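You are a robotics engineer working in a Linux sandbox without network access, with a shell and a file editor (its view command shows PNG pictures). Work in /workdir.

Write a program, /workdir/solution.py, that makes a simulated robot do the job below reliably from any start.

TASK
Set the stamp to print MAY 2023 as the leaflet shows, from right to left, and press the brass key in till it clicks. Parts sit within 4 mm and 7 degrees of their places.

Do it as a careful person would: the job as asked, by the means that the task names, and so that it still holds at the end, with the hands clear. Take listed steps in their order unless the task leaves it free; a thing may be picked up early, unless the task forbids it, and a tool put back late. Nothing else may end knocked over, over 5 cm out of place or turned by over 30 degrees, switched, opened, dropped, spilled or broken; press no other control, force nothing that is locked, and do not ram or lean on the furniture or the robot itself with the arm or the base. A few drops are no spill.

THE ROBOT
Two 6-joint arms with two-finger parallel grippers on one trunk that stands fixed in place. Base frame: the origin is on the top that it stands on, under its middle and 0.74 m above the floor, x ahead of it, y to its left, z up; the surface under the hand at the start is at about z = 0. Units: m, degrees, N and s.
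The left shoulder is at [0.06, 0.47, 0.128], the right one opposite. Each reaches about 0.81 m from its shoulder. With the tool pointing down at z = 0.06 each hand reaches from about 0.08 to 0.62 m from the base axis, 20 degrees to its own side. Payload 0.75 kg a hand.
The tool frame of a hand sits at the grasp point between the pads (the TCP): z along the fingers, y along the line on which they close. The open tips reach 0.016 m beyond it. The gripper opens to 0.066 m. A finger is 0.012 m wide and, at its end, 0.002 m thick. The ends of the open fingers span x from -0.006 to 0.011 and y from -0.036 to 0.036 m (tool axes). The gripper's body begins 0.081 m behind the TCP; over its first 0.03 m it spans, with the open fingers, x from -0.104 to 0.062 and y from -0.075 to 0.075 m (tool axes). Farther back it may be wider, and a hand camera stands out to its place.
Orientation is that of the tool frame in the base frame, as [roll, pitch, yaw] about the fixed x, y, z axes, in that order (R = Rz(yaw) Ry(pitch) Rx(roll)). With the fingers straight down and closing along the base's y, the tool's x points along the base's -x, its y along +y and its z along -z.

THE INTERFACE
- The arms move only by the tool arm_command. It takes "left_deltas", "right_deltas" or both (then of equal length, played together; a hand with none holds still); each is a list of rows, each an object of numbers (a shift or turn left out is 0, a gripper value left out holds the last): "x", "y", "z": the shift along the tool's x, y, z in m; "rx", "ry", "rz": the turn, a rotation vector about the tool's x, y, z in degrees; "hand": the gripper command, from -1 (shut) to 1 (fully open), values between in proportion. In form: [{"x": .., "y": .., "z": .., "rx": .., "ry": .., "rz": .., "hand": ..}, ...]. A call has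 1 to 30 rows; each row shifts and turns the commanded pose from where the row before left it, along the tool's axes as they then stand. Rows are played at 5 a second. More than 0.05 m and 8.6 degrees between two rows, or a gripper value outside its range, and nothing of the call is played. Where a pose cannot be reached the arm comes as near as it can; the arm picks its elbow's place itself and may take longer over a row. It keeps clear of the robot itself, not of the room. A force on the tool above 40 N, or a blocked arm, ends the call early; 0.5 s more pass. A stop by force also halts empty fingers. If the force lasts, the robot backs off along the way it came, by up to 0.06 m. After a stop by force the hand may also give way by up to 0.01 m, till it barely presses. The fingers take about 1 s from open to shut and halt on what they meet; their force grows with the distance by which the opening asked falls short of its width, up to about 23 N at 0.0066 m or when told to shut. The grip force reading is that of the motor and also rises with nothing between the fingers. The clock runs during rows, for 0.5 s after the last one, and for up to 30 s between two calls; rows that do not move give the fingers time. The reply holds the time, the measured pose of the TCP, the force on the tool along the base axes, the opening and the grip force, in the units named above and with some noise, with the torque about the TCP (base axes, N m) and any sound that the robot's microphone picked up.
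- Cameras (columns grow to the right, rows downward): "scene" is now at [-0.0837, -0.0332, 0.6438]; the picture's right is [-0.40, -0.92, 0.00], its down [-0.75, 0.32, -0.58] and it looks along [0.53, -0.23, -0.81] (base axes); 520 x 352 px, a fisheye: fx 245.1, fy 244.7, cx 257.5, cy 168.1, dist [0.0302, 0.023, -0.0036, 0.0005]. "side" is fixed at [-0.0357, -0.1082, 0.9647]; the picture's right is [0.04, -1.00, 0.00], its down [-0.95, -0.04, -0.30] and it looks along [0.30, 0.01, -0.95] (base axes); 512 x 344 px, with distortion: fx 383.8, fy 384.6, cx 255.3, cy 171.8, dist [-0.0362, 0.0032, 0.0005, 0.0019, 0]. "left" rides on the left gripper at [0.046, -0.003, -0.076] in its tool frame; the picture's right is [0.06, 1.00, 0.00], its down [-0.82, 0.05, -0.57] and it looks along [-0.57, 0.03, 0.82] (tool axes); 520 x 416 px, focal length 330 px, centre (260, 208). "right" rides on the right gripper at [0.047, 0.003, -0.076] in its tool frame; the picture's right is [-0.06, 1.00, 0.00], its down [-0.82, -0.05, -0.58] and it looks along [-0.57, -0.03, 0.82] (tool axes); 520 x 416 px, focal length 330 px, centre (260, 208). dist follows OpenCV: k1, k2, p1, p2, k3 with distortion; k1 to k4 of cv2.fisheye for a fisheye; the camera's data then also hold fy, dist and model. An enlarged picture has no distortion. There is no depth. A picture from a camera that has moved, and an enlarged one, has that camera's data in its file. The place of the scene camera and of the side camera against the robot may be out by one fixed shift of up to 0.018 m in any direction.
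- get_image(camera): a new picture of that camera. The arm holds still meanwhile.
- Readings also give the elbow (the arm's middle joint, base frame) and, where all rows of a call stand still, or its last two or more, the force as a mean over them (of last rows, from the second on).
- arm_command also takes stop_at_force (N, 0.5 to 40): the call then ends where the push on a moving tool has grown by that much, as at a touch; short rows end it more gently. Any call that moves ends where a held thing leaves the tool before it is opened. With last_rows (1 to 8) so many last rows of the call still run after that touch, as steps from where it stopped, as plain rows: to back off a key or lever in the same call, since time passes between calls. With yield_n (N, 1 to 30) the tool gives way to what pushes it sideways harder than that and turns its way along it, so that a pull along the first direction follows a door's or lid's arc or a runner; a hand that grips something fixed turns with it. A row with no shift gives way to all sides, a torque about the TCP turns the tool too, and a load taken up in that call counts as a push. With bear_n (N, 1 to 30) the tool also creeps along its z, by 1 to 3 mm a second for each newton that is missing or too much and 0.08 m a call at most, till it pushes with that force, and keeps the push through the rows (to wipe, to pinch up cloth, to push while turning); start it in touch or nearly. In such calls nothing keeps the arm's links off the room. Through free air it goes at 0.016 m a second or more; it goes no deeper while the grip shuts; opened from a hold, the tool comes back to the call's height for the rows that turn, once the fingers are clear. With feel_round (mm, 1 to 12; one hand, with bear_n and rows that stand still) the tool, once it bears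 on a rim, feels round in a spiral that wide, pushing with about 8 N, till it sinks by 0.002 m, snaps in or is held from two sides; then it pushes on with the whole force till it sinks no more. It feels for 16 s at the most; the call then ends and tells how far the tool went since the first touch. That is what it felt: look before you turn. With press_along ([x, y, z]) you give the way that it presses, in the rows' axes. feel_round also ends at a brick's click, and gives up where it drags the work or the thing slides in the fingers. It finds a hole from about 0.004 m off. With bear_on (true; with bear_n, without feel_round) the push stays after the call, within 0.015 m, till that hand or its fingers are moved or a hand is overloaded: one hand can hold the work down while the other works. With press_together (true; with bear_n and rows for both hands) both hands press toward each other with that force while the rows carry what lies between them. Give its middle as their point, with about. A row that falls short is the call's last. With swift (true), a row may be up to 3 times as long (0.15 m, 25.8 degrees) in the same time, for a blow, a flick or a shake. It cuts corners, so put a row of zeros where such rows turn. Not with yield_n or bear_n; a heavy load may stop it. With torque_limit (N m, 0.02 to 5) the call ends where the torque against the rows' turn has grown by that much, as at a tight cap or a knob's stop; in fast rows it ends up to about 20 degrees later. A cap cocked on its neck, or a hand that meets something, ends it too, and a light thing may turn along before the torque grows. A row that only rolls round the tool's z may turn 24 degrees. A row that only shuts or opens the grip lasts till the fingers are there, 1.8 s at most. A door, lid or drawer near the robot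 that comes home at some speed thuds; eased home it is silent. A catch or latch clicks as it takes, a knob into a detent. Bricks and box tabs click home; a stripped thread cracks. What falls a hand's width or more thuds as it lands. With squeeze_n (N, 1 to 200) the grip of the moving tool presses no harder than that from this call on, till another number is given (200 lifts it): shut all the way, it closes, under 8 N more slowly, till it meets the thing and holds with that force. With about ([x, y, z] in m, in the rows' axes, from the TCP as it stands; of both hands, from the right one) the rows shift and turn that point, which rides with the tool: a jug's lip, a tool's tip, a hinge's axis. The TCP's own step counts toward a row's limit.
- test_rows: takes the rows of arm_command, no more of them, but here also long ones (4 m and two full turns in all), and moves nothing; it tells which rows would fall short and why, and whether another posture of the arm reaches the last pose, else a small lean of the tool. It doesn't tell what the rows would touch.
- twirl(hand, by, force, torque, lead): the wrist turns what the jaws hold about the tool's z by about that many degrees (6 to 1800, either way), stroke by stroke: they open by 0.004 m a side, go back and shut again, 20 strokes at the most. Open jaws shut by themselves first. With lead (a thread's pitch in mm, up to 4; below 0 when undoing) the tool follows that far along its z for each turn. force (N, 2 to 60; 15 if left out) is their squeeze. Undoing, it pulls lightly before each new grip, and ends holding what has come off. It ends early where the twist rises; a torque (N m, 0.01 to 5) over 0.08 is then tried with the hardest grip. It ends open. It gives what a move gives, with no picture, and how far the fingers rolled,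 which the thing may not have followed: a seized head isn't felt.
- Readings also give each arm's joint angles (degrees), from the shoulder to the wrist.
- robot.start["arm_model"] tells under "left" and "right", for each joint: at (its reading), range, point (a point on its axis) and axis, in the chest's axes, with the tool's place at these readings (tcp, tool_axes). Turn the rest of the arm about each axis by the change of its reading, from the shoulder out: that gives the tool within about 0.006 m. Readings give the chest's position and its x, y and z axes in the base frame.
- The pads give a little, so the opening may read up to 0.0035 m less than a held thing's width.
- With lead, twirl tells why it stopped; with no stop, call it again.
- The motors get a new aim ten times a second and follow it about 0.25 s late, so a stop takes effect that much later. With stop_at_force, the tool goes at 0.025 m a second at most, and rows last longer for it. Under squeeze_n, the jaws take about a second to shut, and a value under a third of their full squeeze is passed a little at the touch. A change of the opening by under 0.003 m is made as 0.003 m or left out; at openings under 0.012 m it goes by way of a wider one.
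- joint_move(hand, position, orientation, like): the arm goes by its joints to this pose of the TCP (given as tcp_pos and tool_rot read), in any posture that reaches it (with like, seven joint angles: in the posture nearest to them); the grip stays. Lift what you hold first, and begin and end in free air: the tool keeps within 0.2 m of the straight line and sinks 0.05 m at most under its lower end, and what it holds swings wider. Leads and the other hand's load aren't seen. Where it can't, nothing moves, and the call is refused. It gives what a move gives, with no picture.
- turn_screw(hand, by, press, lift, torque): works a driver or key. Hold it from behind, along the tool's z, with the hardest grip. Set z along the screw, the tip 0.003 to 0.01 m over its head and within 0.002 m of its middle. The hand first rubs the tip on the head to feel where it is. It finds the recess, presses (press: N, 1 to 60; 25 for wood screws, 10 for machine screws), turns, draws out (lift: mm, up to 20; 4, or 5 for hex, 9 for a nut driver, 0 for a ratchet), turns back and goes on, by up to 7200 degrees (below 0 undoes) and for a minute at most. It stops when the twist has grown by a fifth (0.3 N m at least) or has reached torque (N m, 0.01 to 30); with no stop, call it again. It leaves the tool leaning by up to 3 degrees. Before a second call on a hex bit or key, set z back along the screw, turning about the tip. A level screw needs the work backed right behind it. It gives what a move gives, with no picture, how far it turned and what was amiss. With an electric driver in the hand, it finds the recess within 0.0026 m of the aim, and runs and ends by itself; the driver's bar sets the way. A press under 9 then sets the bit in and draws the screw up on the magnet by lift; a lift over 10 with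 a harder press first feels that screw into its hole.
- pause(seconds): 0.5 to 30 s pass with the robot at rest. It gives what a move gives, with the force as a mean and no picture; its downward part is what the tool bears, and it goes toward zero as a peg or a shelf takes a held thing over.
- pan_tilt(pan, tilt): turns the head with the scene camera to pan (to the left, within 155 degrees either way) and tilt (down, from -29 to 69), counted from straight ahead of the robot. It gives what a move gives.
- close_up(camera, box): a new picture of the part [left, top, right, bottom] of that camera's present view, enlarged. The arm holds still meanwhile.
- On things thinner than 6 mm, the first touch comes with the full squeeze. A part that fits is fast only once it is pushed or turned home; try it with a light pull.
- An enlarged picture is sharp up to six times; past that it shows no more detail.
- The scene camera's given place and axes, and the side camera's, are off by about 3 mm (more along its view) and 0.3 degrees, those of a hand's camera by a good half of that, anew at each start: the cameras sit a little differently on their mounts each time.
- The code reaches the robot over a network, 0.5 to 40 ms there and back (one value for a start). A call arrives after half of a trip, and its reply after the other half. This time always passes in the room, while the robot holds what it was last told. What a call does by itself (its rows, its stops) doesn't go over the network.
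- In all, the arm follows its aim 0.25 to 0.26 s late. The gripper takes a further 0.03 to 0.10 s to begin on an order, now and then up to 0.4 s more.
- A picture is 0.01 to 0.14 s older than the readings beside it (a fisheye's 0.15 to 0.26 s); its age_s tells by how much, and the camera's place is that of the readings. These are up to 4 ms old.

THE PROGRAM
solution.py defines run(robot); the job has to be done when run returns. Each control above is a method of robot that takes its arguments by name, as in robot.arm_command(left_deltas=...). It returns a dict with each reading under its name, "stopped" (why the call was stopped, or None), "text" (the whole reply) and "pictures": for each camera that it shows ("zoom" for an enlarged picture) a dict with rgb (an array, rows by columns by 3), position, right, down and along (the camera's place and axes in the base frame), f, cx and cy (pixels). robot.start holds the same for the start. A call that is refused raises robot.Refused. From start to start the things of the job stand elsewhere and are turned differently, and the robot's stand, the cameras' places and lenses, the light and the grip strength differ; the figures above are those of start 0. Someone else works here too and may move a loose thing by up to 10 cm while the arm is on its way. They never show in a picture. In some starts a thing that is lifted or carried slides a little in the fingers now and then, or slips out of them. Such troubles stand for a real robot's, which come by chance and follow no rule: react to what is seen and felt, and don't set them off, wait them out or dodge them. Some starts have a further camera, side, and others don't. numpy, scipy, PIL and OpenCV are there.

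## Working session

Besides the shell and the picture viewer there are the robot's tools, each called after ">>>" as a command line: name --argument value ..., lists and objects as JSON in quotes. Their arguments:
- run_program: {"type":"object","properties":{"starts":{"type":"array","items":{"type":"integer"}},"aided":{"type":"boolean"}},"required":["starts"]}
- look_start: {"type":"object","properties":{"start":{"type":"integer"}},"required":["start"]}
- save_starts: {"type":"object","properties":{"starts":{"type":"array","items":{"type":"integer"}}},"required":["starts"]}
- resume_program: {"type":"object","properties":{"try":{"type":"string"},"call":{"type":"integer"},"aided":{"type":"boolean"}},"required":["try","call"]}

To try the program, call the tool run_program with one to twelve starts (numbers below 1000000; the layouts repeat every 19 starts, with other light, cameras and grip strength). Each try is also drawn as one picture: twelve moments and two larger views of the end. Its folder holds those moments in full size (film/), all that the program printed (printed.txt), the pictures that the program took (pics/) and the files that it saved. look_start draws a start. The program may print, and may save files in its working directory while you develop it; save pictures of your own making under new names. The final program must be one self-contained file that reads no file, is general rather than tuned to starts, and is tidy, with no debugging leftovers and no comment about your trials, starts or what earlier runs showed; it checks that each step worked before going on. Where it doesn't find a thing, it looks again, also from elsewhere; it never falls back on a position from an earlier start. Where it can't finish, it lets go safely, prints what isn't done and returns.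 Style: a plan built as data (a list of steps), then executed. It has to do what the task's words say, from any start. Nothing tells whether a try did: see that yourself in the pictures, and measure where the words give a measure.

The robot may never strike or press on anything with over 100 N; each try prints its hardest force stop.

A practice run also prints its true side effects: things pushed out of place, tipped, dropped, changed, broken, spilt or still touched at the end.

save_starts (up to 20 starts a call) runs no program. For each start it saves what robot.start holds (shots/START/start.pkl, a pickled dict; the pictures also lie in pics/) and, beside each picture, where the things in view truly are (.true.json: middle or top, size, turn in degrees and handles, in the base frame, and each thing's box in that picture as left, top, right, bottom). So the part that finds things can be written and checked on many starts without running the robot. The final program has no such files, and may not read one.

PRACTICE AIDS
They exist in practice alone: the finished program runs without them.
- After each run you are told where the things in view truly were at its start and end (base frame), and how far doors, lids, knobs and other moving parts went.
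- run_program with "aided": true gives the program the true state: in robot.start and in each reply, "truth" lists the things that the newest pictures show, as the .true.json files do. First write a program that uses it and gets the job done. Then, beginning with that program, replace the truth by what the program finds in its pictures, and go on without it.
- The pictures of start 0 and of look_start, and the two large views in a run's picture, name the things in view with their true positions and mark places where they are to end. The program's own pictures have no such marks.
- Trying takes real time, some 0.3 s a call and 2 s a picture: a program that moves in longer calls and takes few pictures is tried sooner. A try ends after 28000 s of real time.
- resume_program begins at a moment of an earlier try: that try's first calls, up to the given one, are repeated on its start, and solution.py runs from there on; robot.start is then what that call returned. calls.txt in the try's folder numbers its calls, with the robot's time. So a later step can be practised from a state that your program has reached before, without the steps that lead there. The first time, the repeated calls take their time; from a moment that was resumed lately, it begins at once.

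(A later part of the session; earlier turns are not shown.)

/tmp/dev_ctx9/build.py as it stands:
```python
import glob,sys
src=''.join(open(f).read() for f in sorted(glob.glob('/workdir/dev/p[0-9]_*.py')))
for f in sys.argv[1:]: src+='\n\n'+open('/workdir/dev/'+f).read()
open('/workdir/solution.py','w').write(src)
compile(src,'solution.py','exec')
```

```bash
cd /workdir/dev && cat p4_parts.py
```

```text
# ---------------------------------------------------------------- telling the parts apart
# A part's frame is at its middle: x toward the top of its character, z out of the printing face.

DEPTH, BLOCK_HEIGHT, PLAIN_HEIGHT, RELIEF = 20 * MM, 24.8 * MM, 21 * MM, 1.2 * MM
WIDTHS = {"M": 20.9, "A": 17.6, "Y": 16.4, "2": 13.5, "0": 14, "3": 12.5, "J": 12.5, "N": 20, "U": 17.6, "4": 16.4,
          "spacer": 9, "key": 14}
PLAIN = ("spacer", "key")
ROW = ("M", "A", "Y", "spacer", "2", "0", "2", "3", "key")
SIZES = {name: np.array([DEPTH, width * MM, PLAIN_HEIGHT if name in PLAIN else BLOCK_HEIGHT])
         for name, width in WIDTHS.items()}
SQUARE_TURNS = np.round(Rotation.create_group("O").as_matrix())
HALF_TURNS = [np.diag(signs) for signs in ((1.0, 1, 1), (-1, -1, 1), (1, -1, -1), (-1, 1, -1))]
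AXES = np.vstack([np.eye(3), -np.eye(3)])
CORNERS = np.array(list(itertools.product((-1, 1), repeat=3)))
BOX_EDGES = np.array([(a, b) for a, b in itertools.combinations(CORNERS, 2) if np.sum(a != b) == 1])

# The raised characters as the blocks show them (mirrored), one cell to a millimetre.
TYPEFACE = {
    "MAY203": """
    ..+++++.......+####.. .......++++....... .+++++..+++++++. .....++++++... ......++++.... .....+++++..
    ..#####.......####+.. .......####....... ..###...+#####+. ...+########.. ...+######+... ...#######..
    ...####+.....+####... .......####+...... ...##....####... ..+###+...##.. ..+###..###+.. ..+##+...#..
    ...#####.....#####... ......+#####...... ...+#....###+... ..####....+#.. ..###+..####.. ..###....#+.
    ...#####+....#####... ......###+##...... ....#+..####.... ..###+........ .+###+..+###+. ..###.......
    ...#####+...+#####... ......###+.#+..... ....##..###+.... ..####........ .####+..+####. ..###+......
    ...###++#...###+##... .....+###..##..... .....#+####..... ..+###........ .####...+####. ..+###+.....
    ...###+.#+.+###.+#... .....###+..+#+.... .....#####+..... ...###+....... .####+..+####. ...#####....
    ...###..+#.###+.+#... ....+####..+#+.... ......####...... ....###....... .####+..+####. ..+###++....
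    ...###..+#####..+#... ....+#########.... ......####...... .....+##...... .####...+####. ..###.......
    ...###...####+..+#... ....####++++##+... ......###+...... ......+##..... .####+..+####. .+##+.......
    ...###...+###+..+#... ...+###+.....#+... ......###+...... .......+##+... .+###+..+###+. .###+.....+.
    ...###....###...+#... ...####......##... ......###+...... ........+##+.. ..####..+###.. .+###....+#.
    ...###....##+...+#... ...####......+#+.. ......####...... .+##########.. ..+###..###... ..###+...##.
    ..+####+..+#...+###.. ..#####+....+###.. ....++####+..... .+##########+. ...+######.... ..+#######+.
    .+#####+...+...++++.. ..++++++....++++.. ....+++++++..... ..++++++++++.. .....+++...... ....+++++...
    """,
    "JNU4": """
    .+######.... ..#+++#+.....+++++.. .+++++...+####+++. ...+##+.........
    .+#####+.... ..+###+.....+#####.. .+####....+#####+. ...+###+........
    ...###+..... ....#+.....+####+... ...#+......+###... ...+####........
    ...###+..... ....#.....+#####+... ...#+......+###... ...+#####.......
    ...###+..... ....#.....######+... ...#+......+###... ...+#####+......
    ...###+..... ....#....####++#+... ...#+......+###... ...+###++#+.....
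    ...###+..... ....#...####+.+#.... ...#+......+###... ...+###+.+#.....
    ...###+..... ....#..+###+...#.... ...#+......+###... ...+###+..+#....
    ...###+..... ....#++###+....#.... ...#+......+###... ...+###+...#+...
    ...###+..... ....######.....#.... ...#+......+###... ...+###+...+#+..
    ...###+..... ....#####......#.... ...#+......+###... ..############..
    ...###+..... ....####+......#.... ...#+......+###... ..############+.
    ...###+..++. ....###+.......#.... ...+#.....+####... ..+###########..
    ...+###..#+. ....##+.......+#+... ....##+..+####+... ...+###+........
    ....######+. ....##.......+###+.. .....########+.... ...+###+........
    .....++#++.. ....+........++++#.. ......+++#++...... ....+#+.........
    """,
}
GLYPHS = {name: np.pad(np.float32([[".+#".index(cell) / 2 for cell in row] for row in art.split()[i::len(names)]]),
                       ((2, 2), (0, 0)))
          for names, art in TYPEFACE.items() for i, name in enumerate(names)}

# Every box that a part at rest presents, and the parts and square turns that give it.
SHAPES = {}
for _name, _R in itertools.product(SIZES, SQUARE_TURNS):
    SHAPES.setdefault(tuple(np.abs(_R) @ SIZES[_name]), []).append((_name, _R))

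GLARE = np.log(200)      # metal that is brighter than this shows no colour of its own
Face = namedtuple("Face", "normal area roughness colour")


class Part:
    def __init__(self, name, T, score=0.0):
        self.name, self.T, self.score = name, T, score
        self.size = SIZES[name]
        self.odds = {name: 0.0}     # by name, how far the best reading as that part falls behind this one
        self.handled = False        # whether the fingers have shown which way round it is
        self.reversible = name == "key"     # whether either end may be its top
        self.short = 0.0        # in the row, how far at least it was seen to stand short of its place

    @property
    def place(self):
        return self.T[:3, 3]

    @property
    def box(self):
        return Box(self.T, self.size)

    @property
    def upright(self):
        return (abs(self.T[2, 2]) if self.reversible else self.T[2, 2]) > 0.7

    def overlaps(self, other):
        return other.box.distance(carry(self.T, np.vstack([CORNERS, AXES]) * 0.35 * self.size)).min() < 0

    def reorient(self, R):
        """Takes the part, still resting where it is, to be turned by R in its own frame."""
        lowest = self.box.corners()[:, 2].min()
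        self.T = self.T @ pose(axes=R)
        self.T[2, 3] += lowest - self.box.corners()[:, 2].min()

    def guess_top(self):
        """The spacer's ends look alike. Its top is the upper one or, where it has toppled off the slate, the outer one."""
        offset = self.place - SLATE.T[:3, 3]
        outward = unit(offset - np.clip(offset, -SLATE.half, SLATE.half)) * (level_of(self.place) == 0)
        if self.name == "spacer" and self.T[:3, 2] @ (Z + outward) < 0:
            self.reorient(turn(np.pi * X))

    def recall(self, earlier):
        """A plain part looks the same several ways round: it keeps the way in which the fingers left it."""
        if self.name in PLAIN and earlier.name == self.name and earlier.handled:
            turns = SQUARE_TURNS[SQUARE_TURNS[:, 1, 1] != 0]
            likeness = (self.T[:3, :3] @ turns * earlier.T[:3, :3]).sum((1, 2))
            if likeness.max() > 2.2:
                self.reorient(turns[likeness.argmax()])
                self.handled, self.reversible = True, earlier.reversible


def facing(size, eye):
    """Which edges of a box show from an eye given in the box's frame."""
    middles = BOX_EDGES.mean(1)
    graze = 0.05 * np.linalg.norm(eye, axis=-1)[..., None, None]
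    return ((middles != 0) & (middles * eye[..., None, :] > size / 2 + graze)).any(-1)


def box_model(size, screens=()):
    def model(view, T):
        shown = BOX_EDGES[facing(size, carry(inverse(T), view.eye))] * (size / 2 - 0.1 * MM)
        return edges_of([(a, b, ANY) for a, b in shown], 1.2 * MM), screens
    return model


def edge_maps(view, count):
    """For count directions, how much each pixel looks like a sharp edge that runs that way."""
    sharp = view.log - cv2.GaussianBlur(view.log, (0, 0), 3)
    dx, dy = (cv2.Sobel(sharp, -1, *order, scale=1 / 8) for order in ((1, 0), (0, 1)))
    maps = []
    for angle in np.arange(count) * np.pi / count:
        across = np.linalg.norm(dy * np.cos(angle) - dx * np.sin(angle), axis=-1)
        along = np.linalg.norm(dx * np.cos(angle) + dy * np.sin(angle), axis=-1)
        strength = np.maximum(across - 1.5 * along, 0)
        maps.append(np.where(view.blind, 0, strength / (strength + 0.015) - 0.3))
    return np.array(maps, np.float32)


def rough_boxes(view, point, reach):
    """For each shape, its best pose within reach of a point: (score, shape, pose), the best first."""
    step, count = 0.7 * MM, 16
    patch = view.around(point, reach + 28 * MM, step)
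    span = round(reach / step)
    shifts = np.stack(np.meshgrid(*[np.arange(-span, span + 1)] * 2), -1)
    windows = sliding_window_view(edge_maps(patch, count), shifts.shape[:2], (1, 2))
    middle = patch.project(point)
    found = []
    for shape, level in itertools.product(SHAPES, (0.0, SLATE_TOP)):
        size = np.array(shape)
        places = patch.on_level(middle + shifts, level + size[2] / 2)
        gap = SLATE.distance(places * [1, 1, 0] + [0, 0, SLATE_TOP - 1 * MM])
        allowed = gap < 1 * MM if level else gap > size[:2].min() / 2 - 2 * MM
        if not allowed.any():
            continue
        poses = pose(places[span, span]) @ spin(2, np.arange(-45, 45, 6) * DEG)
        ends = patch.project(carry(poses, BOX_EDGES.reshape(-1, 3) * size / 2)).reshape(-1, 12, 2, 2)
        shown = facing(size, (inverse(poses) @ np.r_[patch.eye, 1])[:, :3])
        run = ends[:, :, 1] - ends[:, :, 0]
        way = np.round(np.arctan2(run[..., 1], run[..., 0]) / np.pi * count).astype(int) % count
        at = ends[:, :, :1] + np.linspace(0.1, 0.9, 5)[:, None] * run[:, :, None] - span
        at = np.clip(np.round(at), 0, np.array(windows.shape[2:0:-1]) - 1).astype(int)
        weight = shown * np.linalg.norm(run, axis=-1) * step / 5
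        score = np.einsum("ye,yesij->yij", weight.astype(np.float32), windows[way[..., None], at[..., 1], at[..., 0]])
        yaw, i, j = np.unravel_index(np.where(allowed, score, -1).argmax(), score.shape)
        found.append((score[yaw, i, j], shape, pose(places[i, j], poses[yaw, :3, :3])))
    return sorted(found, key=lambda f: -f[0])


def edge_score(view, T, size, screens):
    """How well a box's edges lie on edges of the picture; a perfect match of 0.1 m of edge counts 1."""
    edges, points, pixels, normals = view.trace(T, *box_model(size, screens)(view, T))
    if len(points) < 10:
        return -1.0
    scale = view.f / view.depth(T[:3, 3])
    width = max(0.3 * MM * scale, 0.7)
    offset, strength = view.nearest_edges(pixels, normals, edges.kind, 2 * width)
    match = strength / (strength + 0.04) * np.exp(-0.5 * (offset / width) ** 2)
    length = np.linalg.norm(view.project(points + 1.2 * MM * edges.along @ T[:3, :3].T) - pixels, axis=1) / scale
    return np.sum(length * (match - 0.3)) / 0.07


def fit_resting(view, T, size, screens, play):
    """The pose of a box that lies flat, from a pose T that is good to about play mm."""
    reaches = np.maximum(np.array([min(play + 0.5, 1.6), 0.9, 0.6]) * MM * view.f / view.depth(T[:3, 3]), 1.5)
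    doubt = spread([play, play, 0.15], [0.2, 0.2, 2 + 2 * play])
    return align([view], T, box_model(size, screens), doubt, reaches).T


def glyph_poses(view, point, reach):
    """For each character, the pose of the standing block within reach of a point that matches it best."""
    span = np.arange(1, -1.001, -1 / round(reach / MM + 10)) * round(reach / MM + 10) * MM
    best = {}
    for level, yaw in itertools.product((0.0, SLATE_TOP), np.arange(0, 360, 6) * DEG):
        z = level + BLOCK_HEIGHT + RELIEF
        frame = pose(view.on_level(view.project(point), z)) @ spin(2, yaw)
        places = carry(frame, grid(span, span, 0))
        ink = -view.sample(view.project(places)).mean(-1)
        for name, glyph in GLYPHS.items():
            match = cv2.matchTemplate(ink, glyph[1:-1, 1:-1], cv2.TM_CCOEFF_NORMED)
            _, score, _, (j, i) = cv2.minMaxLoc(match)
            place = (places[i, j] + places[i + 17, j + glyph.shape[1] - 3]) / 2
            if level_of(place) == level and score > best.get((name, level), (0.5,))[0]:
                best[name, level] = score, name, pose(place - (RELIEF + BLOCK_HEIGHT / 2) * Z, frame[:3, :3])
    return sorted(best.values(), key=lambda b: -b[0])


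def faces_of(view, T, size, screens):
    """The faces of a box that show: normal, area as seen (1 for 20 mm square), roughness and colour."""
    eye = carry(inverse(T), view.eye)
    for axis, side in itertools.product(range(3), (-1, 1)):
        normal = side * np.eye(3)[axis]
        slant = normal @ unit(eye - normal * size / 2)
        if slant < 0.12:
            continue
        spans = [[side * s / 2] if k == axis else np.arange(1.5 * MM - s / 2, s / 2 - 1.4 * MM, MM)
                 for k, s in enumerate(size)]
        points = carry(T, np.stack(np.meshgrid(*spans, indexing="ij"), -1).squeeze())
        pixels = view.project(points)
        seen = view.shows(pixels) & ~np.any([box.hides(view.eye, points) for box in screens], 0)
        if seen.mean() > 0.2:
            colour = view.sample(pixels)
            detail = np.linalg.norm(colour - cv2.GaussianBlur(colour, (0, 0), 2.5), axis=-1)[seen]
            area = slant * seen.mean() * size.prod() / size[axis] / DEPTH ** 2
            yield Face(normal, area, np.mean(detail / (detail + 0.1)), np.median(colour[seen], 0))


def glyph_match(view, name, T):
    """Correlation of a block's printing face with its character."""
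    glyph = cv2.resize(GLYPHS[name][1:-1, 1:-1], None, fx=2, fy=2)
    xs, ys = ((n + 1 - 2 * np.arange(n + 2)) * 0.25 * MM for n in glyph.shape)
    ink = -view.sample(view.project(carry(T, grid(xs, ys, BLOCK_HEIGHT / 2 + 0.7 * RELIEF)))).mean(-1)
    return cv2.matchTemplate(ink, glyph, cv2.TM_CCOEFF_NORMED).max()


def colour_doubt(name, faces):
    """How badly the colours of the plain faces suit brass, steel or wood."""
    doubts = []
    for face in faces:
        red, green, blue = face.colour
        yellow, warm = 2 * green - red - blue, red - blue
        if name == "key":
            doubts.append((0.22 - yellow) / 0.08 * (face.colour.min() < GLARE))
        elif name == "spacer":
            doubts.append((warm - 0.22) / 0.15)
        else:
            doubts.append(max((yellow - 0.18) / 0.08, (0.3 - warm) / 0.15))
    return np.average(np.clip(doubts + [0], 0, 1), weights=[face.area for face in faces] + [0.01])


def readings(view, T, size, options, screens):
    """Scores a box at T as each of the options, which are a part's name and its square turn in the box."""
    edges, faces = edge_score(view, T, size, screens), list(faces_of(view, T, size, screens))
    for name, R in options:
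        part = Part(name, T @ pose(axes=R), edges)
        plain = [face for face in faces if name in PLAIN or face.normal @ R[:, 2] < 0.5]
        for face in faces:
            if any(face is other for other in plain):
                part.score -= 1.5 * face.area * max(face.roughness - 0.2, 0)
            else:
                inked = min(face.roughness - 0.5, 0)
                part.score += face.area * (2 * (glyph_match(view, name, part.T) - 0.6) + inked)
        part.score -= 0.6 * colour_doubt(name, plain)
        if name not in PLAIN and R[2, 2] < 0.5:
            part.score -= 0.15 * (R[2, 2] < -0.5) + 0.05 * (name not in ROW)
        part.score -= 0.2 * (name in PLAIN and abs(R[2, 0]) > 0.5)
        yield part


def scored(view, name, T, screens=()):
    """The named part at T, with a score for how well the picture bears that out."""
    return next(readings(view, T, SIZES[name], [(name, np.eye(3))], screens))


def identify(view, point, reach, screens, expected=None):
    """The likeliest part within reach of a point, or None."""
    boxes = [(tuple(SIZES[name]), T, 0.4) for _, name, T in glyph_poses(view, point, reach)[:4]]
    rough = rough_boxes(view, point, reach)
    boxes += [(shape, T, 3) for _, shape, T in rough if SHAPES[shape][0][0] in GLYPHS][:10]
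    for name in PLAIN:      # their depth and height are so alike that each box is tried both ways round
        shapes = [shape for shape in SHAPES if SHAPES[shape][0][0] == name]
        for _, shape, T in [box for box in rough if box[1] in shapes][:5]:
            boxes += [(like, shifted(T, (like[2] - shape[2]) / 2 * Z), 3)
                      for like in shapes if np.allclose(like, shape, atol=2 * MM)]
    if expected:
        R = SQUARE_TURNS[np.argmax((SQUARE_TURNS * expected.T[:3, :3]).sum((1, 2)))]
        boxes.append((tuple(np.abs(R) @ expected.size), expected.T @ pose(axes=R.T), 1.5))
    parts, near = [], [SLATE] + [box for box in screens if box.distance(point) < 0.1]
    for shape, T, play in boxes:
        T = fit_resting(view, T, np.array(shape), near, play)
        core = carry(T, CORNERS * (np.array(shape) / 2 - 3 * MM))
        if all(box.distance(core).min() > 0 for box in near):
            parts += readings(view, T, np.array(shape), SHAPES[shape], near)
    return best_reading(parts)


def best_reading(parts):
    """The best of several readings of one thing, with the odds of the others; or None if none will do."""
    parts = sorted(parts, key=lambda part: part.score)
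    if not parts or parts[-1].score < 0.15:
        return None
    best = parts[-1]
    best.odds = {part.name: part.score - best.score for part in parts}
    best.guess_top()
    return best


def part_in_channel(view, name, row_end, screens):
    """The named part in the free end of the channel, where it may lean, hang on the rails or be cocked; or None."""
    size, model, fits = SIZES[name], box_model(SIZES[name], screens), []
    reaches = np.array([2.5, 1.2, 0.7]) * MM * view.f / view.depth([0, row_end, RAIL_TOP])

    def resting_height(T):
        return FLOOR + np.abs(T[2, :3]) @ size / 2
    ways = [(spin(0, roll * DEG), lift * MM, spread([0.5, 2, 2], [8, 1, 1]))
            for roll in range(0, 180, 15) for lift in (0, 7)]
    ways += [(spin(1, cock * DEG) @ spin(0, roll * DEG), 0, spread([2, 2, 0.3], [4, 8, 2]))
             for roll in (0, 90) for cock in (-55, -40, -25, 25, 40, 55)]
    for y, (T, lift, doubt) in itertools.product(np.arange(row_end + 4 * MM, CHANNEL_END, 4 * MM), ways):
        T = align([view], shifted(T, [0, y, resting_height(T) + lift]), model, doubt, reaches).T
        if T[2, 3] < resting_height(T) + 3 * MM:      # one picture tells little of its distance: it is on the floor
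            T[:3, 3] = view.on_level(view.project(T[:3, 3]), resting_height(T))
            T = align([view], T, model, spread([1, 1, 0.1], 0.5), reaches[2:]).T
        fits.append((edge_score(view, T, size, screens), T))
    fits.sort(key=lambda fit: -fit[0])
    options = [(name, R) for R in HALF_TURNS]
    return best_reading(part for _, T in fits[:12] for part in readings(view, T, size, options, screens))


def cover(mask, view, box):
    """Marks in a mask where a box shows."""
    corners = box.corners()
    corners = corners[view.depth(corners) > 0.01]
    if len(corners):
        cv2.fillConvexPoly(mask, cv2.convexHull(np.int32(np.clip(view.project(corners), -1e4, 1e4))), 1)


def stray_edges(view, screens):
    """The sharp edges of a picture that the bench does not explain, as a tensor of their direction."""
    image = view.log - cv2.GaussianBlur(view.log, (0, 0), 3)
    slope = np.stack([cv2.Sobel(image, -1, *order, scale=1 / 8) for order in ((1, 0), (0, 1))], -1)
    tensor = np.einsum("ijca,ijcb->ijab", slope, slope)
    power = np.trace(tensor, axis1=2, axis2=3)
    grain = max(0.006 ** 2, 3 * np.median(power))
    tensor *= (np.clip(power / grain - 1, 0, 3) / 3 / (power + 1e-12))[..., None, None]
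    for a, b, _ in rim(SLATE, 1, ANY) + rim(SLATE, -1, ANY):
        line = np.linspace(a, b, 20)
        pixels = view.project(line[view.depth(line) > 0.02])
        if len(pixels) > 1:
            along = unit(pixels[-1] - pixels[0])
            band = cv2.polylines(np.zeros_like(view.blind), [np.int32(pixels)], False, 1, 11) > 0
            tensor[band] *= (tensor[band] @ along @ along > 0.15)[:, None, None]
    known = view.blind.copy()
    for box in [LABEL, *screens]:
        cover(known, view, box)
    tensor[cv2.dilate(known, np.ones((9, 9))) > 0] = 0
    return tensor.reshape(*power.shape, 4)


def corner_strength(tensor, width):
    """How much edges run two ways within about this many pixels."""
    a, b, _, c = np.moveaxis(cv2.GaussianBlur(tensor, (0, 0), width, borderType=cv2.BORDER_CONSTANT), -1, 0)
    return (a + c) / 2 - np.hypot((a - c) / 2, b)


def loose_parts(views, screens):
    """The parts that these pictures show, apart from the things that are given as screens."""
    def search(spot, screens):
        view = min(views, key=lambda v: np.abs(v.project(spot) - v.size / 2).max())
        return identify(view, spot, 16 * MM, screens) if view.shows(view.project(spot)) else None
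    found = []      # the label's print would drown the edges of a part on it, so all of it is searched
    spots = grid(np.array([66, 94]) * MM, np.arange(-56, 57, 28) * MM, SLATE_TOP + 10 * MM).reshape(-1, 3)
    for part in sorted(filter(None, (search(spot, screens) for spot in spots)), key=lambda part: -part.score):
        if part.score > 0.25 and LABEL.distance(part.place * [1, 1, 0]) < 20 * MM and not any(map(part.overlaps, found)):
            found.append(part)
    tensors = [stray_edges(view, screens + [part.box for part in found]) for view in views]
    widths = [9 * MM * view.f / view.depth(view.on_level(view.size / 2, 0)) for view in views]
    strengths = [corner_strength(*pair) for pair in zip(tensors, widths)]
    for _ in range(5 * len(views)):
        k = np.argmax([strength.max() for strength in strengths])
        _, strength, _, pixel = cv2.minMaxLoc(strengths[k])
        if strength < 0.04:
            break
        spot = views[k].on_level(pixel, level_of(views[k].on_level(pixel, 20 * MM)) + 12 * MM)
        part = search(spot, screens + [part.box for part in found])
        spent = [Box(pose(spot), [10 * MM] * 3)]
        if part:
            found.append(part)
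            spent.append(Box(part.T, part.size + 5 * MM))
        for k, view in enumerate(views):
            mask = np.zeros(tensors[k].shape[:2], np.uint8)
            for box in spent:
                cover(mask, view, box)
            if mask.any():
                tensors[k][mask > 0] = 0
                strengths[k] = corner_strength(tensors[k], widths[k])
    return found
```

```bash
cd /workdir/dev && cat x4.py; echo ------; cat d4.py; echo ------; cat d6.py; echo -----; cat dbg.py; ls /workdir /workdir/tries 2>/dev/null | tail -40
```

```text
def dump_state(job,part,fn):
    pickle.dump(dict(arms=[{k:v for k,v in a.__dict__.items() if k not in('robot','sightings','reply')} for a in job.arms],
        leaflet=[(b.T,b.half) for b in job.leaflet],loose=[p.__dict__ for p in job.loose],placed=[p.__dict__ for p in job.placed],part=part.__dict__),open(fn,'wb'))
_missed=Job.missed
def missed_(job,part,why):
    if 'reach' in why: dump_state(job,part,f"state{STATE['n']}.pkl")
    return _missed(job,part,why)
Job.missed=missed_
------
from lib import *
import re,glob
rows=[]
NOM={};e=-CHANNEL_END
for d in sorted(glob.glob('/workdir/runs/03[8-9]_*')+glob.glob('/workdir/runs/04*')):
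    if not os.path.exists(d+'/log.pkl'): continue
    L=pickle.load(open(d+'/log.pkl','rb'));M=pickle.load(open(d+'/moves.pkl','rb'));txt=open(d+'/dbg.txt').read().split('\n')
    byn={e['n']:e for e in L};mv={m['n']:m for m in M}
    for i,l in enumerate(txt):
        m=re.search(r'#(\d+)\] CHECK (\w+) \S+ \[(.*?)\] ERR \[(.*?)\]',l)
        if not m or m[2]=='key': continue
        h=[x for x in txt[max(0,i-3):i] if ' held ' in x]
        if not h or not any('lower' in x for x in txt[i-4:i]) or 'CHECK' in txt[i-1]: continue
        k=re.search(r'#(\d+)\].*held (\w+).*at \[(.*?)\] lean (\S+) ERR \[(.*?)\]',h[-1])
        if not k or k[2]!=m[2]: continue
        n=int(k[1]);e=byn[n];y0=float(k[3].split()[1]);err=float(k[5].split()[1])
        seq=[];j=n+1
        while j in mv: seq.append(mv[j]);j+=1
        prev=[x for x in M if x['n']<n][-1]
        ys=[(s['tip']@e['fit'])[1,3]/MM for s in seq];cm=[(s['cmd']@e['fit'])[1,3]/MM for s in [prev]+seq];F=[s['force'][1] for s in [prev]+seq]
        final=float(m[3].split()[1])-float(m[4].split()[1])
        idx={'M':0,'A':1,'Y':2,'spacer':3,'0':5,'3':7}.get(m[2],4 if y0<20 else 6)
        nom=(-CHANNEL_END+sum(SIZES[r][1]+0.1*MM for r in ROW[:idx])+SIZES[m[2]][1]/2)/MM
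        rows.append(dict(run=os.path.basename(d),n=n,name=m[2],side=e['side'],y0=y0-nom,err=err,ys=np.array(ys)-nom,cm=np.array(cm)-nom,F=np.array(F),final=final-nom,seen=float(m[3].split()[1])-nom))
pickle.dump(rows,open('/tmp/slides.pkl','wb'))
print(len(rows))
P=[1,10,25,50,75,90,99]
for side in('left','right'):
    R=[r for r in rows if r['side']==side and len(r['ys'])]
    print(side,len(R),'shifts',np.bincount([len(r['ys']) for r in R]))
    for t,f in(('err',lambda r:r['err']),('est end',lambda r:r['ys'][-1]),('true end',lambda r:r['ys'][-1]-r['err']),('lag end',lambda r:r['cm'][-1]-r['ys'][-1]),('F end',lambda r:r['F'][-1]),('dF',lambda r:r['F'][-1]-r['F'][0]),('final',lambda r:r['final']),('seen',lambda r:r['seen'])):
        print('  ',t,np.percentile([f(r) for r in R],P))
for r in sorted(rows,key=lambda r:-r['F'][-1])[:6]+rows[::25]: print(r['side'][0],r['name'],'err',r['err'],'y',round(r['y0'],1),r['ys'].round(1),'cmd',r['cm'].round(1),'F',r['F'],'final',round(r['final'],1))
------
from lib import *
import re,glob
from sh import runlog
def channel_views(run):
    d='/workdir/runs/'+run;L={e['n']:e for e in pickle.load(open(d+'/log.pkl','rb'))};out=[]
    F=sorted(glob.glob(d+'/pics/*.png'),key=lambda f:int(os.path.basename(f).split('_')[0]))
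    H=[i for i,f in enumerate(F) if re.search('left|right',os.path.basename(f))];H=H[len(H)-len(L):]
    at=dict(zip(sorted(L),H))
    for l in open(d+'/dbg.txt'):
        m=re.search(r'#(\d+)\] channel (\w+)',l)
        if not m: continue
        e=L[int(m[1])-1];f=F[at[e['n']]+1];assert 'zoom' in f
        T=e['zooms'][0][0];v=View(load(f),T);hide_fingers(v,e['tip'],e['opening']);v.log-=e['tint']
        tr=[t for t in e['truth'] if 'two' in t['name']];c=max((np.array(t['centre'])-e['holder'] for t in tr),key=lambda c:c[1])
        out.append((v,c,l))
    return out
placed=[];end=-CHANNEL_END
for n in ROW[:6]:
    placed.append(Part(n,pose([0,end+SIZES[n][1]/2,FLOOR+SIZES[n][2]/2])));end+=SIZES[n][1]+.1*MM
SCR=[CRADLE,*HOLDER,*[q.box for q in placed]]
if __name__=='__main__':
    V=channel_views('050_start1040');print(len(V));ims=[]
    for v,c,l in [V[0],V[2],V[-5],V[-2]]:
        p=part_in_channel(v,'2',end,SCR);print(c/MM,v.eye/MM,p and (round(p.score,2),p.place/MM,p.T[2,:3]))
        ims.append(crop(v,np.array([0,.045,.046]),[(p.T,p.size,(0,255,0))] if p else [],380,32))
    cv2.imwrite('/tmp/m.png',np.hstack(ims))
-----
import pickle,time,traceback,resource
np.set_printoptions(precision=1,suppress=True,linewidth=200)
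U6=np.array([1000]*3+[57.3]*3);LOG=[];MOVES=[];STATE={'n':0,'t':0,'truth':None,'holder':None};OUT=open('dbg.txt','w')
_print=print;CAP=1600
def say(*a): _print(f"[{STATE['t']:.0f}s #{STATE['n']}]",*a,file=OUT,flush=True)
def print(*a):
    say('PRINT',*a);_print(*a)
    if str(a[0]).startswith('Stopped'): say(traceback.format_exc())
NAMES={'letter m':'M','letter a':'A','letter y':'Y','figure two':'2','figure zero':'0','figure three':'3','letter j':'J','letter n':'N','letter u':'U','figure four':'4','blank spacer':'spacer','locking key':'key'}
def true_of(name,near):
    c=[(np.array(t['centre'])-STATE['holder'],t) for t in STATE['truth'] or [] if NAMES.get(t['name'].replace(' block',''))==name and STATE['holder'] is not None]
    if not c: return ''
    p,t=min(c,key=lambda x:np.linalg.norm(x[0]-near))
    return f"ERR {(near-p+[0,0,0 if name in PLAIN or t.get('tilt',0)>45 else .0006])*1e3} tilt {t.get('tilt')} yaw {t.get('yaw')}"
class Spy:
    def __init__(s,r): s._r=r
    def __getattr__(s,k):
        f=getattr(s._r,k)
        if k in('start','Refused'): return f
        def g(**kw):
            if STATE['n']>CAP: raise KeyboardInterrupt('call cap')
            r=f(**kw);STATE['n']+=1;STATE['t']=r.get('t',STATE['t'])
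            if r.get('truth'):
                STATE['truth']=r['truth']
                for t in r['truth']:
                    if t['name']=='type holder': STATE['holder']=np.array(t['centre'])*[1,1,0]
                    if 'four' in t['name'] and STATE['holder'] is None: STATE['holder']=np.array(t['centre'])*[1,1,0]-[.03,.235,0]
            if r.get('stopped'): say('STOPPED',r['stopped'])
            if k!='test_rows' and 'out of reach' in r['text']: say('SHORT',[l for l in r['text'].split('\n') if 'out of reach' in l][0][-110:])
            if k=='joint_move' and STATE['n']>2: say('RESYNC')
            if r.get('heard'): say('HEARD',k,r['heard'])
            return r
        return g
def wrap(owner,name,after):
    f=getattr(owner,name) if owner else globals()[name]
    def g(*a,**k):
        n=STATE['n'];r=f(*a,**k);after(r,n,*a,**k);return r
    g.__name__=name
    if owner: setattr(owner,name,g)
    else: globals()[name]=g
def _see(v,n,arm,screens=(),held=None):
    LOG.append(dict(n=STATE['n'],side=arm.side,T=v.T,tip=arm.tip,opening=arm.opening,held=held and (held.name,held.T),score=held and held.score,tint=arm.tint,screens=[(b.T,b.half) for b in screens],truth=STATE['truth'],holder=STATE['holder']))
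def _zoom(v,n,arm,view,point,r): LOG[-1].setdefault('zooms',[]).append((v.T,v.f,v.centre,point))
def _loc(f,n,view,cov,screens):
    d=twist_between(view.T,inverse(f.T)@view.T)*U6
    if 0<f.support<.6 or abs(d[:3]).max()>2: say('  locate',round(f.support,2),d)
def _settle(ok,n,arm,goal,*a,**k):
    if STATE['n']-n>5: say('  settle',STATE['n']-n,twist_between(arm.tip,goal)*U6)
def _ins(p,n,job,arm,part,near): say('inspect',arm.side,part.name,'->',p.name,round(p.score,2),'up',p.T[2,:3],p.place*1e3,'moved',(p.place-part.place)*1e3,{k:round(float(v),2) for k,v in p.odds.items() if -.4<v<0},true_of(p.name,p.place))
def _held(p,n,view,tip,held,screens):
    w=tip@p.T;LOG[-1]['fit']=p.T
    say('  held',p.name,f'{held.score:.2f}>{p.score:.2f}','slid',(twist_between(held.T,p.T)*U6)[[0,1,2,4]],'at',w[:3,3]*1e3,'lean',round(np.arctan2(tip[2,0],-tip[2,2])/DEG),true_of(p.name,w[:3,3]))
def _open(r,n,arm,o):
    if o==0: say('  shut',arm.side,arm.opening,arm.reply[arm.side+'_grasp_force'])
def _follow(r,n,arm,*a): MOVES.append(dict(n=STATE['n'],t=STATE['t'],side=arm.side,aim=arm.aim,joints=arm.joints,tip=arm.tip,cmd=arm.tip_at(arm.aim+SAG),force=arm.force))
wrap(Arm,'see',_see);wrap(Arm,'zoom',_zoom);wrap(None,'locate_bench',_loc);wrap(Arm,'settle',_settle);wrap(Job,'inspect',_ins);wrap(None,'fit_held',_held);wrap(Arm,'open_to',_open);wrap(Arm,'follow',_follow)
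wrap(Arm,'bear',lambda r,n,arm,f,goal:say('  bear',twist_between(goal,arm.tip)*U6,'F',arm.force))
wrap(Arm,'lower',lambda r,n,arm,goal:say('  lower',STATE['n']-n,twist_between(goal,arm.tip)*U6,'F',arm.force))
wrap(Arm,'can_visit',lambda ok,n,arm,goal,*a:ok or say('  cannot visit',arm.joints_for(goal)/DEG))
_scored=scored;CH=[]
def scored(view,name,T,screens=()):
    p=_scored(view,name,T,screens)
    import sys
    if sys._getframe(2).f_code.co_name=='bears_out':
        CH.append(p)
        if len(CH)==3:
            p_=max(CH,key=lambda p:p.score);CH.clear();say('CHECK',name,round(p_.score,2),p_.place*1e3,true_of(name,p_.place))
    return p
wrap(Job,'withdraw',lambda r,n,job:say('  withdraw',STATE['n']-n))
wrap(Job,'search_tile',lambda r,n,job,*a:say('search_tile',a,' '.join(f'{p.name}({p.place[0]*1e3:.0f},{p.place[1]*1e3:.0f}|{p.score:.2f})' for p in job.loose)))
wrap(None,'part_in_channel',lambda p,n,view,name,*a:say('channel',name,p and (round(p.score,2),p.place*1e3,p.T[2,:3],true_of(name,p.place))))
wrap(Job,'survey',lambda r,n,job,*a:say('survey',' '.join(f'{p.name}{"" if p.upright else "~"}({p.place[0]*1e3:.0f},{p.place[1]*1e3:.0f}|{p.score:.2f})' for p in job.loose)))
wrap(Job,'calibrate',lambda r,n,job,side:say('calibrated',side,job.active.errors[:6]/DEG,job.active.errors[6:12]*U6,twist_between(inverse(job.active.mounts[0])@TIP,job.active.fingers)*U6))
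PLAN=[(t,getattr(Job,f.__name__),*a) for t,f,*a in PLAN]
_run=run
def run(robot):
    t=time.time()
    try: _run(Spy(robot))
    finally:
        pickle.dump(LOG,open('log.pkl','wb'));pickle.dump(MOVES,open('moves.pkl','wb'));print('sim',round(STATE['t']),'calls',STATE['n'],'real',round(time.time()-t),'cpu',round(time.process_time()),'MB',resource.getrusage(0).ru_maxrss//1024)
/workdir:
dev
final_v1.py
final_v2.py
final_v3.py
mont.py
pics
runs
shots
solution.py
start0
truth.txt
```

```bash
cd /workdir/dev && python3 build.py && cp /workdir/solution.py /workdir/final_v4.py && python3 build.py dbg.py x4.py
```

```text
(no output)
```

>>> run_program --starts '[1040,1023,1042,1059,1061,1049]' --aided true

```text
start 1040: the program ran to its end; ended at 1281 s after 1032 calls; force stops 0; side effects: none; picture: runs/051_start1040/film.png
truly, at the start (base frame, m): letter m block middle [0.301, -0.086, 0.027], turned 62.0 degrees; letter a block middle [0.375, -0.2, 0.01], turned 113.0 degrees; letter y block middle [0.088, -0.039, 0.008], turned 119.0 degrees; blank spacer middle [0.272, 0.027, 0.025], turned 97.0 degrees; figure two block middle [0.278, -0.362, 0.007], turned 110.0 degrees; figure zero block middle [0.361, -0.153, 0.007], turned 146.0 degrees; figure two block middle [0.104, 0.107, 0.007], turned -84.0 degrees; figure three block middle [0.378, 0.082, 0.01], turned 96.0 degrees; locking key middle [0.193, -0.387, 0.007], turned -17.0 degrees; cloth middle [0.336, 0.675, 0.019], its own corners [[0.415, 0.665, 0.001], [0.371, 0.584, 0.003], [0.228, 0.609, 0.022], [0.36, 0.732, 0.003]], 23% lying open; ink pad block middle [0.16, 0.672, 0.013], turned -90.0 degrees; letter j block middle [0.29, -0.255, 0.027], turned -89.0 degrees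; letter n block middle [0.23, -0.255, 0.027], turned -91.0 degrees; figure four block middle [0.23, 0.16, 0.027], turned -92.0 degrees; red ink pad lid middle [0.075, 0.597, 0.008], turned -73.0 degrees; letter u block middle [0.17, 0.16, 0.027], turned -87.0 degrees
truly, at the end (base frame, m): letter m block middle [0.201, -0.132, 0.047], turned -90.0 degrees; letter a block middle [0.201, -0.112, 0.047], turned -90.0 degrees; letter y block middle [0.2, -0.095, 0.047], turned -90.0 degrees; blank spacer middle [0.201, -0.083, 0.045], turned -90.0 degrees; figure two block middle [0.201, -0.071, 0.047], turned -90.0 degrees; figure zero block middle [0.201, -0.057, 0.047], turned 90.0 degrees; figure two block middle [0.2, -0.043, 0.047], turned -90.0 degrees; figure three block middle [0.201, -0.03, 0.047], turned -90.0 degrees; locking key middle [0.2, -0.016, 0.045], turned -90.0 degrees; letter j block middle [0.29, -0.255, 0.027], turned -89.0 degrees; letter n block middle [0.23, -0.255, 0.027], turned -91.0 degrees; cloth middle [0.336, 0.675, 0.019], its own corners [[0.415, 0.665, 0.001], [0.371, 0.584, 0.003], [0.228, 0.609, 0.022], [0.36, 0.732, 0.003]], 23% lying open; red ink pad lid middle [0.075, 0.597, 0.008], turned -73.0 degrees; ink pad block middle [0.16, 0.672, 0.013], turned -90.0 degrees; figure four block middle [0.23, 0.16, 0.027], turned -92.0 degrees; letter u block middle [0.17, 0.16, 0.027], turned -87.0 degrees
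The key does not click; turning it over
The stamp is set to MAY 2023 and locked.
sim 1281 calls 1032 real 1690 cpu 138 MB 393

start 1023: the program ran to its end; ended at 1027 s after 837 calls; force stops 0; side effects: none; picture: runs/051_start1023/film.png
truly, at the start (base frame, m): letter m block middle [0.2, -0.153, 0.027], turned -54.0 degrees; letter a block middle [0.306, 0.018, 0.027], turned 89.0 degrees; letter y block middle [0.13, 0.011, 0.027], turned -125.0 degrees; blank spacer middle [0.362, -0.035, 0.005], turned 143.0 degrees; figure two block middle [0.084, -0.308, 0.007], turned 97.0 degrees; figure zero block middle [0.245, 0.054, 0.027], turned -61.0 degrees; figure two block middle [0.304, -0.084, 0.027], turned 141.0 degrees; figure three block middle [0.371, -0.215, 0.006], turned 79.0 degrees; locking key middle [0.294, -0.263, 0.021], turned -20.0 degrees; letter j block middle [0.29, -0.205, 0.027], turned -89.0 degrees; letter n block middle [0.23, -0.205, 0.027], turned -91.0 degrees; cloth middle [0.336, 0.725, 0.019], its own corners [[0.416, 0.715, 0.001], [0.372, 0.634, 0.003], [0.228, 0.659, 0.022], [0.361, 0.782, 0.003]], 23% lying open; figure four block middle [0.23, 0.21, 0.027], turned -92.0 degrees; letter u block middle [0.17, 0.21, 0.027], turned -88.0 degrees; stamp leaflet middle [0.481, -0.027, 0.133], turned -90.0 degrees; ink pad block middle [0.16, 0.722, 0.013], turned -90.0 degrees
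truly, at the end (base frame, m): letter m block middle [0.2, -0.082, 0.047], turned -90.0 degrees; letter a block middle [0.201, -0.062, 0.047], turned -90.0 degrees; letter y block middle [0.201, -0.045, 0.047], turned -90.0 degrees; blank spacer middle [0.2, -0.032, 0.045], turned 90.0 degrees; figure two block middle [0.201, 0.007, 0.047], turned -90.0 degrees; figure zero block middle [0.201, -0.007, 0.047], turned 90.0 degrees; figure two block middle [0.2, -0.021, 0.047], turned -90.0 degrees; figure three block middle [0.2, 0.02, 0.047], turned -90.0 degrees; locking key middle [0.2, 0.034, 0.045], turned 90.0 degrees; figure four block middle [0.23, 0.21, 0.027], turned -92.0 degrees; letter j block middle [0.29, -0.205, 0.027], turned -89.0 degrees; letter n block middle [0.23, -0.205, 0.027], turned -91.0 degrees; letter u block middle [0.17, 0.21, 0.027], turned -88.0 degrees; cloth middle [0.336, 0.725, 0.019], its own corners [[0.416, 0.715, 0.001], [0.372, 0.634, 0.003], [0.228, 0.659, 0.022], [0.361, 0.782, 0.003]], 23% lying open; red ink pad lid middle [0.075, 0.647, 0.008], turned -73.0 degrees; ink pad block middle [0.16, 0.722, 0.013], turned -90.0 degrees
The key does not click; turning it over
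The stamp is set to MAY 2023 and locked.
sim 1027 calls 837 real 1404 cpu 113 MB 391

start 1042: the program ran to its end; ended at 1018 s after 806 calls; force stops 0; side effects: none; picture: runs/051_start1042/film.png
truly, at the start (base frame, m): letter m block middle [0.2, -0.153, 0.027], turned -54.0 degrees; letter a block middle [0.306, 0.018, 0.027], turned 89.0 degrees; letter y block middle [0.13, 0.011, 0.027], turned -125.0 degrees; blank spacer middle [0.362, -0.035, 0.005], turned 143.0 degrees; figure two block middle [0.084, -0.308, 0.007], turned 97.0 degrees; figure zero block middle [0.245, 0.054, 0.027], turned -61.0 degrees; figure two block middle [0.304, -0.084, 0.027], turned 141.0 degrees; figure three block middle [0.371, -0.215, 0.006], turned 79.0 degrees; locking key middle [0.294, -0.263, 0.021], turned -20.0 degrees; letter j block middle [0.29, -0.205, 0.027], turned -89.0 degrees; letter n block middle [0.23, -0.205, 0.027], turned -91.0 degrees; cloth middle [0.336, 0.725, 0.019], its own corners [[0.416, 0.715, 0.001], [0.372, 0.634, 0.003], [0.228, 0.659, 0.022], [0.361, 0.782, 0.003]], 23% lying open; figure four block middle [0.23, 0.21, 0.027], turned -92.0 degrees; letter u block middle [0.17, 0.21, 0.027], turned -88.0 degrees; stamp leaflet middle [0.481, -0.027, 0.133], turned -90.0 degrees; ink pad block middle [0.16, 0.722, 0.013], turned -90.0 degrees
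truly, at the end (base frame, m): letter m block middle [0.2, -0.082, 0.047], turned -90.0 degrees; letter a block middle [0.2, -0.062, 0.047], turned -90.0 degrees; letter y block middle [0.2, -0.045, 0.047], turned -90.0 degrees; blank spacer middle [0.2, -0.033, 0.045], turned 90.0 degrees; figure two block middle [0.2, 0.007, 0.047], turned -90.0 degrees; figure zero block middle [0.2, -0.007, 0.047], turned 90.0 degrees; figure two block middle [0.2, -0.021, 0.047], turned -90.0 degrees; figure three block middle [0.2, 0.02, 0.047], turned -90.0 degrees; locking key middle [0.2, 0.034, 0.045], turned -90.0 degrees; figure four block middle [0.23, 0.21, 0.027], turned -92.0 degrees; letter j block middle [0.29, -0.205, 0.027], turned -89.0 degrees; letter n block middle [0.23, -0.205, 0.027], turned -91.0 degrees; letter u block middle [0.17, 0.21, 0.027], turned -88.0 degrees; cloth middle [0.336, 0.725, 0.019], its own corners [[0.416, 0.715, 0.001], [0.372, 0.634, 0.003], [0.228, 0.659, 0.022], [0.361, 0.782, 0.003]], 23% lying open; red ink pad lid middle [0.075, 0.647, 0.008], turned -73.0 degrees; ink pad block middle [0.16, 0.722, 0.013], turned -90.0 degrees
The key does not click; turning it over
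the left arm was stopped: stopped in row 7 (left hand): the held thing left the tool; the commanded pose is now the measured one; looking again
The stamp is set to MAY 2023 and locked.
sim 1018 calls 806 real 1392 cpu 130 MB 392

start 1059: the program ran to its end; ended at 1217 s after 976 calls; force stops 0; side effects: none; picture: runs/051_start1059/film.png
truly, at the start (base frame, m): letter m block middle [0.301, -0.086, 0.027], turned 62.0 degrees; letter a block middle [0.375, -0.2, 0.01], turned 113.0 degrees; letter y block middle [0.088, -0.039, 0.008], turned 119.0 degrees; blank spacer middle [0.272, 0.027, 0.025], turned 97.0 degrees; figure two block middle [0.278, -0.362, 0.007], turned 110.0 degrees; figure zero block middle [0.361, -0.153, 0.007], turned 146.0 degrees; figure two block middle [0.104, 0.107, 0.007], turned -84.0 degrees; figure three block middle [0.378, 0.081, 0.01], turned 96.0 degrees; locking key middle [0.193, -0.387, 0.007], turned -17.0 degrees; letter j block middle [0.29, -0.255, 0.027], turned -89.0 degrees; letter n block middle [0.23, -0.255, 0.027], turned -91.0 degrees; cloth middle [0.336, 0.675, 0.019], its own corners [[0.416, 0.665, 0.001], [0.372, 0.584, 0.003], [0.228, 0.609, 0.022], [0.361, 0.732, 0.003]], 23% lying open; ink pad block middle [0.16, 0.672, 0.013], turned -90.0 degrees; type holder middle [0.2, -0.075, 0.03], turned -90.0 degrees; figure four block middle [0.23, 0.16, 0.027], turned -92.0 degrees; typesetting slate middle [0.23, -0.075, 0.011], turned -90.0 degrees
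truly, at the end (base frame, m): letter m block middle [0.2, -0.131, 0.047], turned -89.0 degrees; letter a block middle [0.2, -0.112, 0.047], turned -90.0 degrees; letter y block middle [0.2, -0.095, 0.047], turned -90.0 degrees; blank spacer middle [0.2, -0.082, 0.045], turned -90.0 degrees; figure two block middle [0.199, -0.071, 0.047], turned -90.0 degrees; figure zero block middle [0.2, -0.057, 0.047], turned 90.0 degrees; figure two block middle [0.199, -0.043, 0.047], turned -90.0 degrees; figure three block middle [0.199, -0.03, 0.047], turned -90.0 degrees; locking key middle [0.2, -0.016, 0.045], turned 90.0 degrees; letter j block middle [0.29, -0.255, 0.027], turned -89.0 degrees; letter n block middle [0.23, -0.255, 0.027], turned -91.0 degrees; cloth middle [0.336, 0.675, 0.019], its own corners [[0.416, 0.665, 0.001], [0.372, 0.584, 0.003], [0.228, 0.609, 0.022], [0.361, 0.732, 0.003]], 23% lying open; red ink pad lid middle [0.075, 0.597, 0.008], turned -73.0 degrees; ink pad block middle [0.16, 0.672, 0.013], turned -90.0 degrees; figure four block middle [0.23, 0.16, 0.027], turned -92.0 degrees; letter u block middle [0.17, 0.16, 0.027], turned -88.0 degrees
The key does not click; turning it over
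The stamp is set to MAY 2023 and locked.
sim 1217 calls 976 real 1622 cpu 142 MB 395

start 1061: the program ran to its end; ended at 1034 s after 837 calls; force stops 0; side effects: none; picture: runs/051_start1061/film.png
truly, at the start (base frame, m): letter m block middle [0.2, -0.153, 0.027], turned -54.0 degrees; letter a block middle [0.306, 0.018, 0.027], turned 89.0 degrees; letter y block middle [0.13, 0.011, 0.027], turned -125.0 degrees; blank spacer middle [0.362, -0.035, 0.005], turned 143.0 degrees; figure two block middle [0.084, -0.308, 0.007], turned 97.0 degrees; figure zero block middle [0.245, 0.054, 0.027], turned -61.0 degrees; figure two block middle [0.304, -0.084, 0.027], turned 141.0 degrees; figure three block middle [0.371, -0.215, 0.006], turned 79.0 degrees; locking key middle [0.294, -0.263, 0.021], turned -20.0 degrees; letter j block middle [0.29, -0.205, 0.027], turned -89.0 degrees; letter n block middle [0.23, -0.205, 0.027], turned -91.0 degrees; cloth middle [0.336, 0.725, 0.019], its own corners [[0.416, 0.715, 0.001], [0.372, 0.634, 0.003], [0.228, 0.659, 0.022], [0.361, 0.782, 0.003]], 23% lying open; figure four block middle [0.23, 0.21, 0.027], turned -92.0 degrees; letter u block middle [0.17, 0.21, 0.027], turned -88.0 degrees; ink pad block middle [0.16, 0.722, 0.013], turned -90.0 degrees; red ink pad lid middle [0.075, 0.647, 0.008], turned -73.0 degrees
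truly, at the end (base frame, m): letter m block middle [0.199, -0.081, 0.047], turned -90.0 degrees; letter a block middle [0.199, -0.062, 0.047], turned -90.0 degrees; letter y block middle [0.199, -0.045, 0.047], turned -90.0 degrees; blank spacer middle [0.199, -0.032, 0.045], turned 90.0 degrees; figure two block middle [0.199, 0.007, 0.047], turned -90.0 degrees; figure zero block middle [0.199, -0.007, 0.047], turned 90.0 degrees; figure two block middle [0.199, -0.021, 0.047], turned -90.0 degrees; figure three block middle [0.199, 0.02, 0.047], turned -90.0 degrees; locking key middle [0.2, 0.034, 0.045], turned 90.0 degrees; figure four block middle [0.23, 0.21, 0.027], turned -92.0 degrees; letter j block middle [0.29, -0.205, 0.027], turned -89.0 degrees; letter n block middle [0.23, -0.205, 0.027], turned -91.0 degrees; letter u block middle [0.17, 0.21, 0.027], turned -88.0 degrees; cloth middle [0.336, 0.725, 0.019], its own corners [[0.416, 0.715, 0.001], [0.372, 0.634, 0.003], [0.228, 0.659, 0.022], [0.361, 0.782, 0.003]], 23% lying open; red ink pad lid middle [0.075, 0.647, 0.008], turned -73.0 degrees; ink pad block middle [0.16, 0.722, 0.013], turned -90.0 degrees
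The key does not click; turning it over
The stamp is set to MAY 2023 and locked.
sim 1034 calls 837 real 1342 cpu 120 MB 393

start 1049: the program ran to its end; ended at 778 s after 659 calls; force stops 0; side effects: none; picture: runs/051_start1049/film.png
truly, at the start (base frame, m): letter m block middle [0.096, -0.048, 0.027], turned 137.0 degrees; letter a block middle [0.282, -0.141, 0.027], turned 53.0 degrees; letter y block middle [0.225, -0.264, 0.027], turned -57.0 degrees; blank spacer middle [0.083, -0.095, 0.025], turned -136.0 degrees; figure two block middle [0.254, -0.09, 0.027], turned -176.0 degrees; figure zero block middle [0.251, -0.016, 0.027], turned 25.0 degrees; figure two block middle [0.274, 0.029, 0.027], turned 9.0 degrees; figure three block middle [0.215, 0.016, 0.027], turned -46.0 degrees; locking key middle [0.308, -0.19, 0.011], turned -10.0 degrees; letter j block middle [0.24, -0.205, 0.027], turned -89.0 degrees; letter n block middle [0.18, -0.205, 0.027], turned -91.0 degrees; cloth middle [0.286, 0.725, 0.019], its own corners [[0.365, 0.715, 0.001], [0.321, 0.634, 0.003], [0.178, 0.659, 0.022], [0.31, 0.782, 0.003]], 23% lying open; stamp leaflet middle [0.452, -0.059, 0.133], turned -93.0 degrees; figure four block middle [0.18, 0.21, 0.027], turned -92.0 degrees; type holder middle [0.15, -0.025, 0.03], turned -90.0 degrees; typesetting slate middle [0.18, -0.025, 0.011], turned -90.0 degrees
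truly, at the end (base frame, m): letter m block middle [0.15, -0.081, 0.047], turned -90.0 degrees; letter a block middle [0.151, -0.062, 0.047], turned -90.0 degrees; letter y block middle [0.15, -0.045, 0.047], turned -90.0 degrees; blank spacer middle [0.15, -0.032, 0.045], turned -90.0 degrees; figure two block middle [0.151, -0.021, 0.047], turned -90.0 degrees; figure zero block middle [0.151, -0.007, 0.047], turned 90.0 degrees; figure two block middle [0.151, 0.007, 0.047], turned -90.0 degrees; figure three block middle [0.151, 0.02, 0.047], turned -90.0 degrees; locking key middle [0.15, 0.034, 0.045], turned -90.0 degrees; letter j block middle [0.24, -0.205, 0.027], turned -89.0 degrees; figure four block middle [0.18, 0.21, 0.027], turned -92.0 degrees; letter n block middle [0.18, -0.205, 0.027], turned -91.0 degrees; letter u block middle [0.12, 0.21, 0.027], turned -87.0 degrees; cloth middle [0.286, 0.725, 0.019], its own corners [[0.365, 0.715, 0.001], [0.321, 0.634, 0.003], [0.178, 0.659, 0.022], [0.31, 0.782, 0.003]], 23% lying open; red ink pad lid middle [0.025, 0.647, 0.008], turned -73.0 degrees; ink pad block middle [0.11, 0.722, 0.013], turned -90.0 degrees
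The key does not click; turning it over
The stamp is set to MAY 2023 and locked.
sim 778 calls 659 real 1093 cpu 103 MB 389
```

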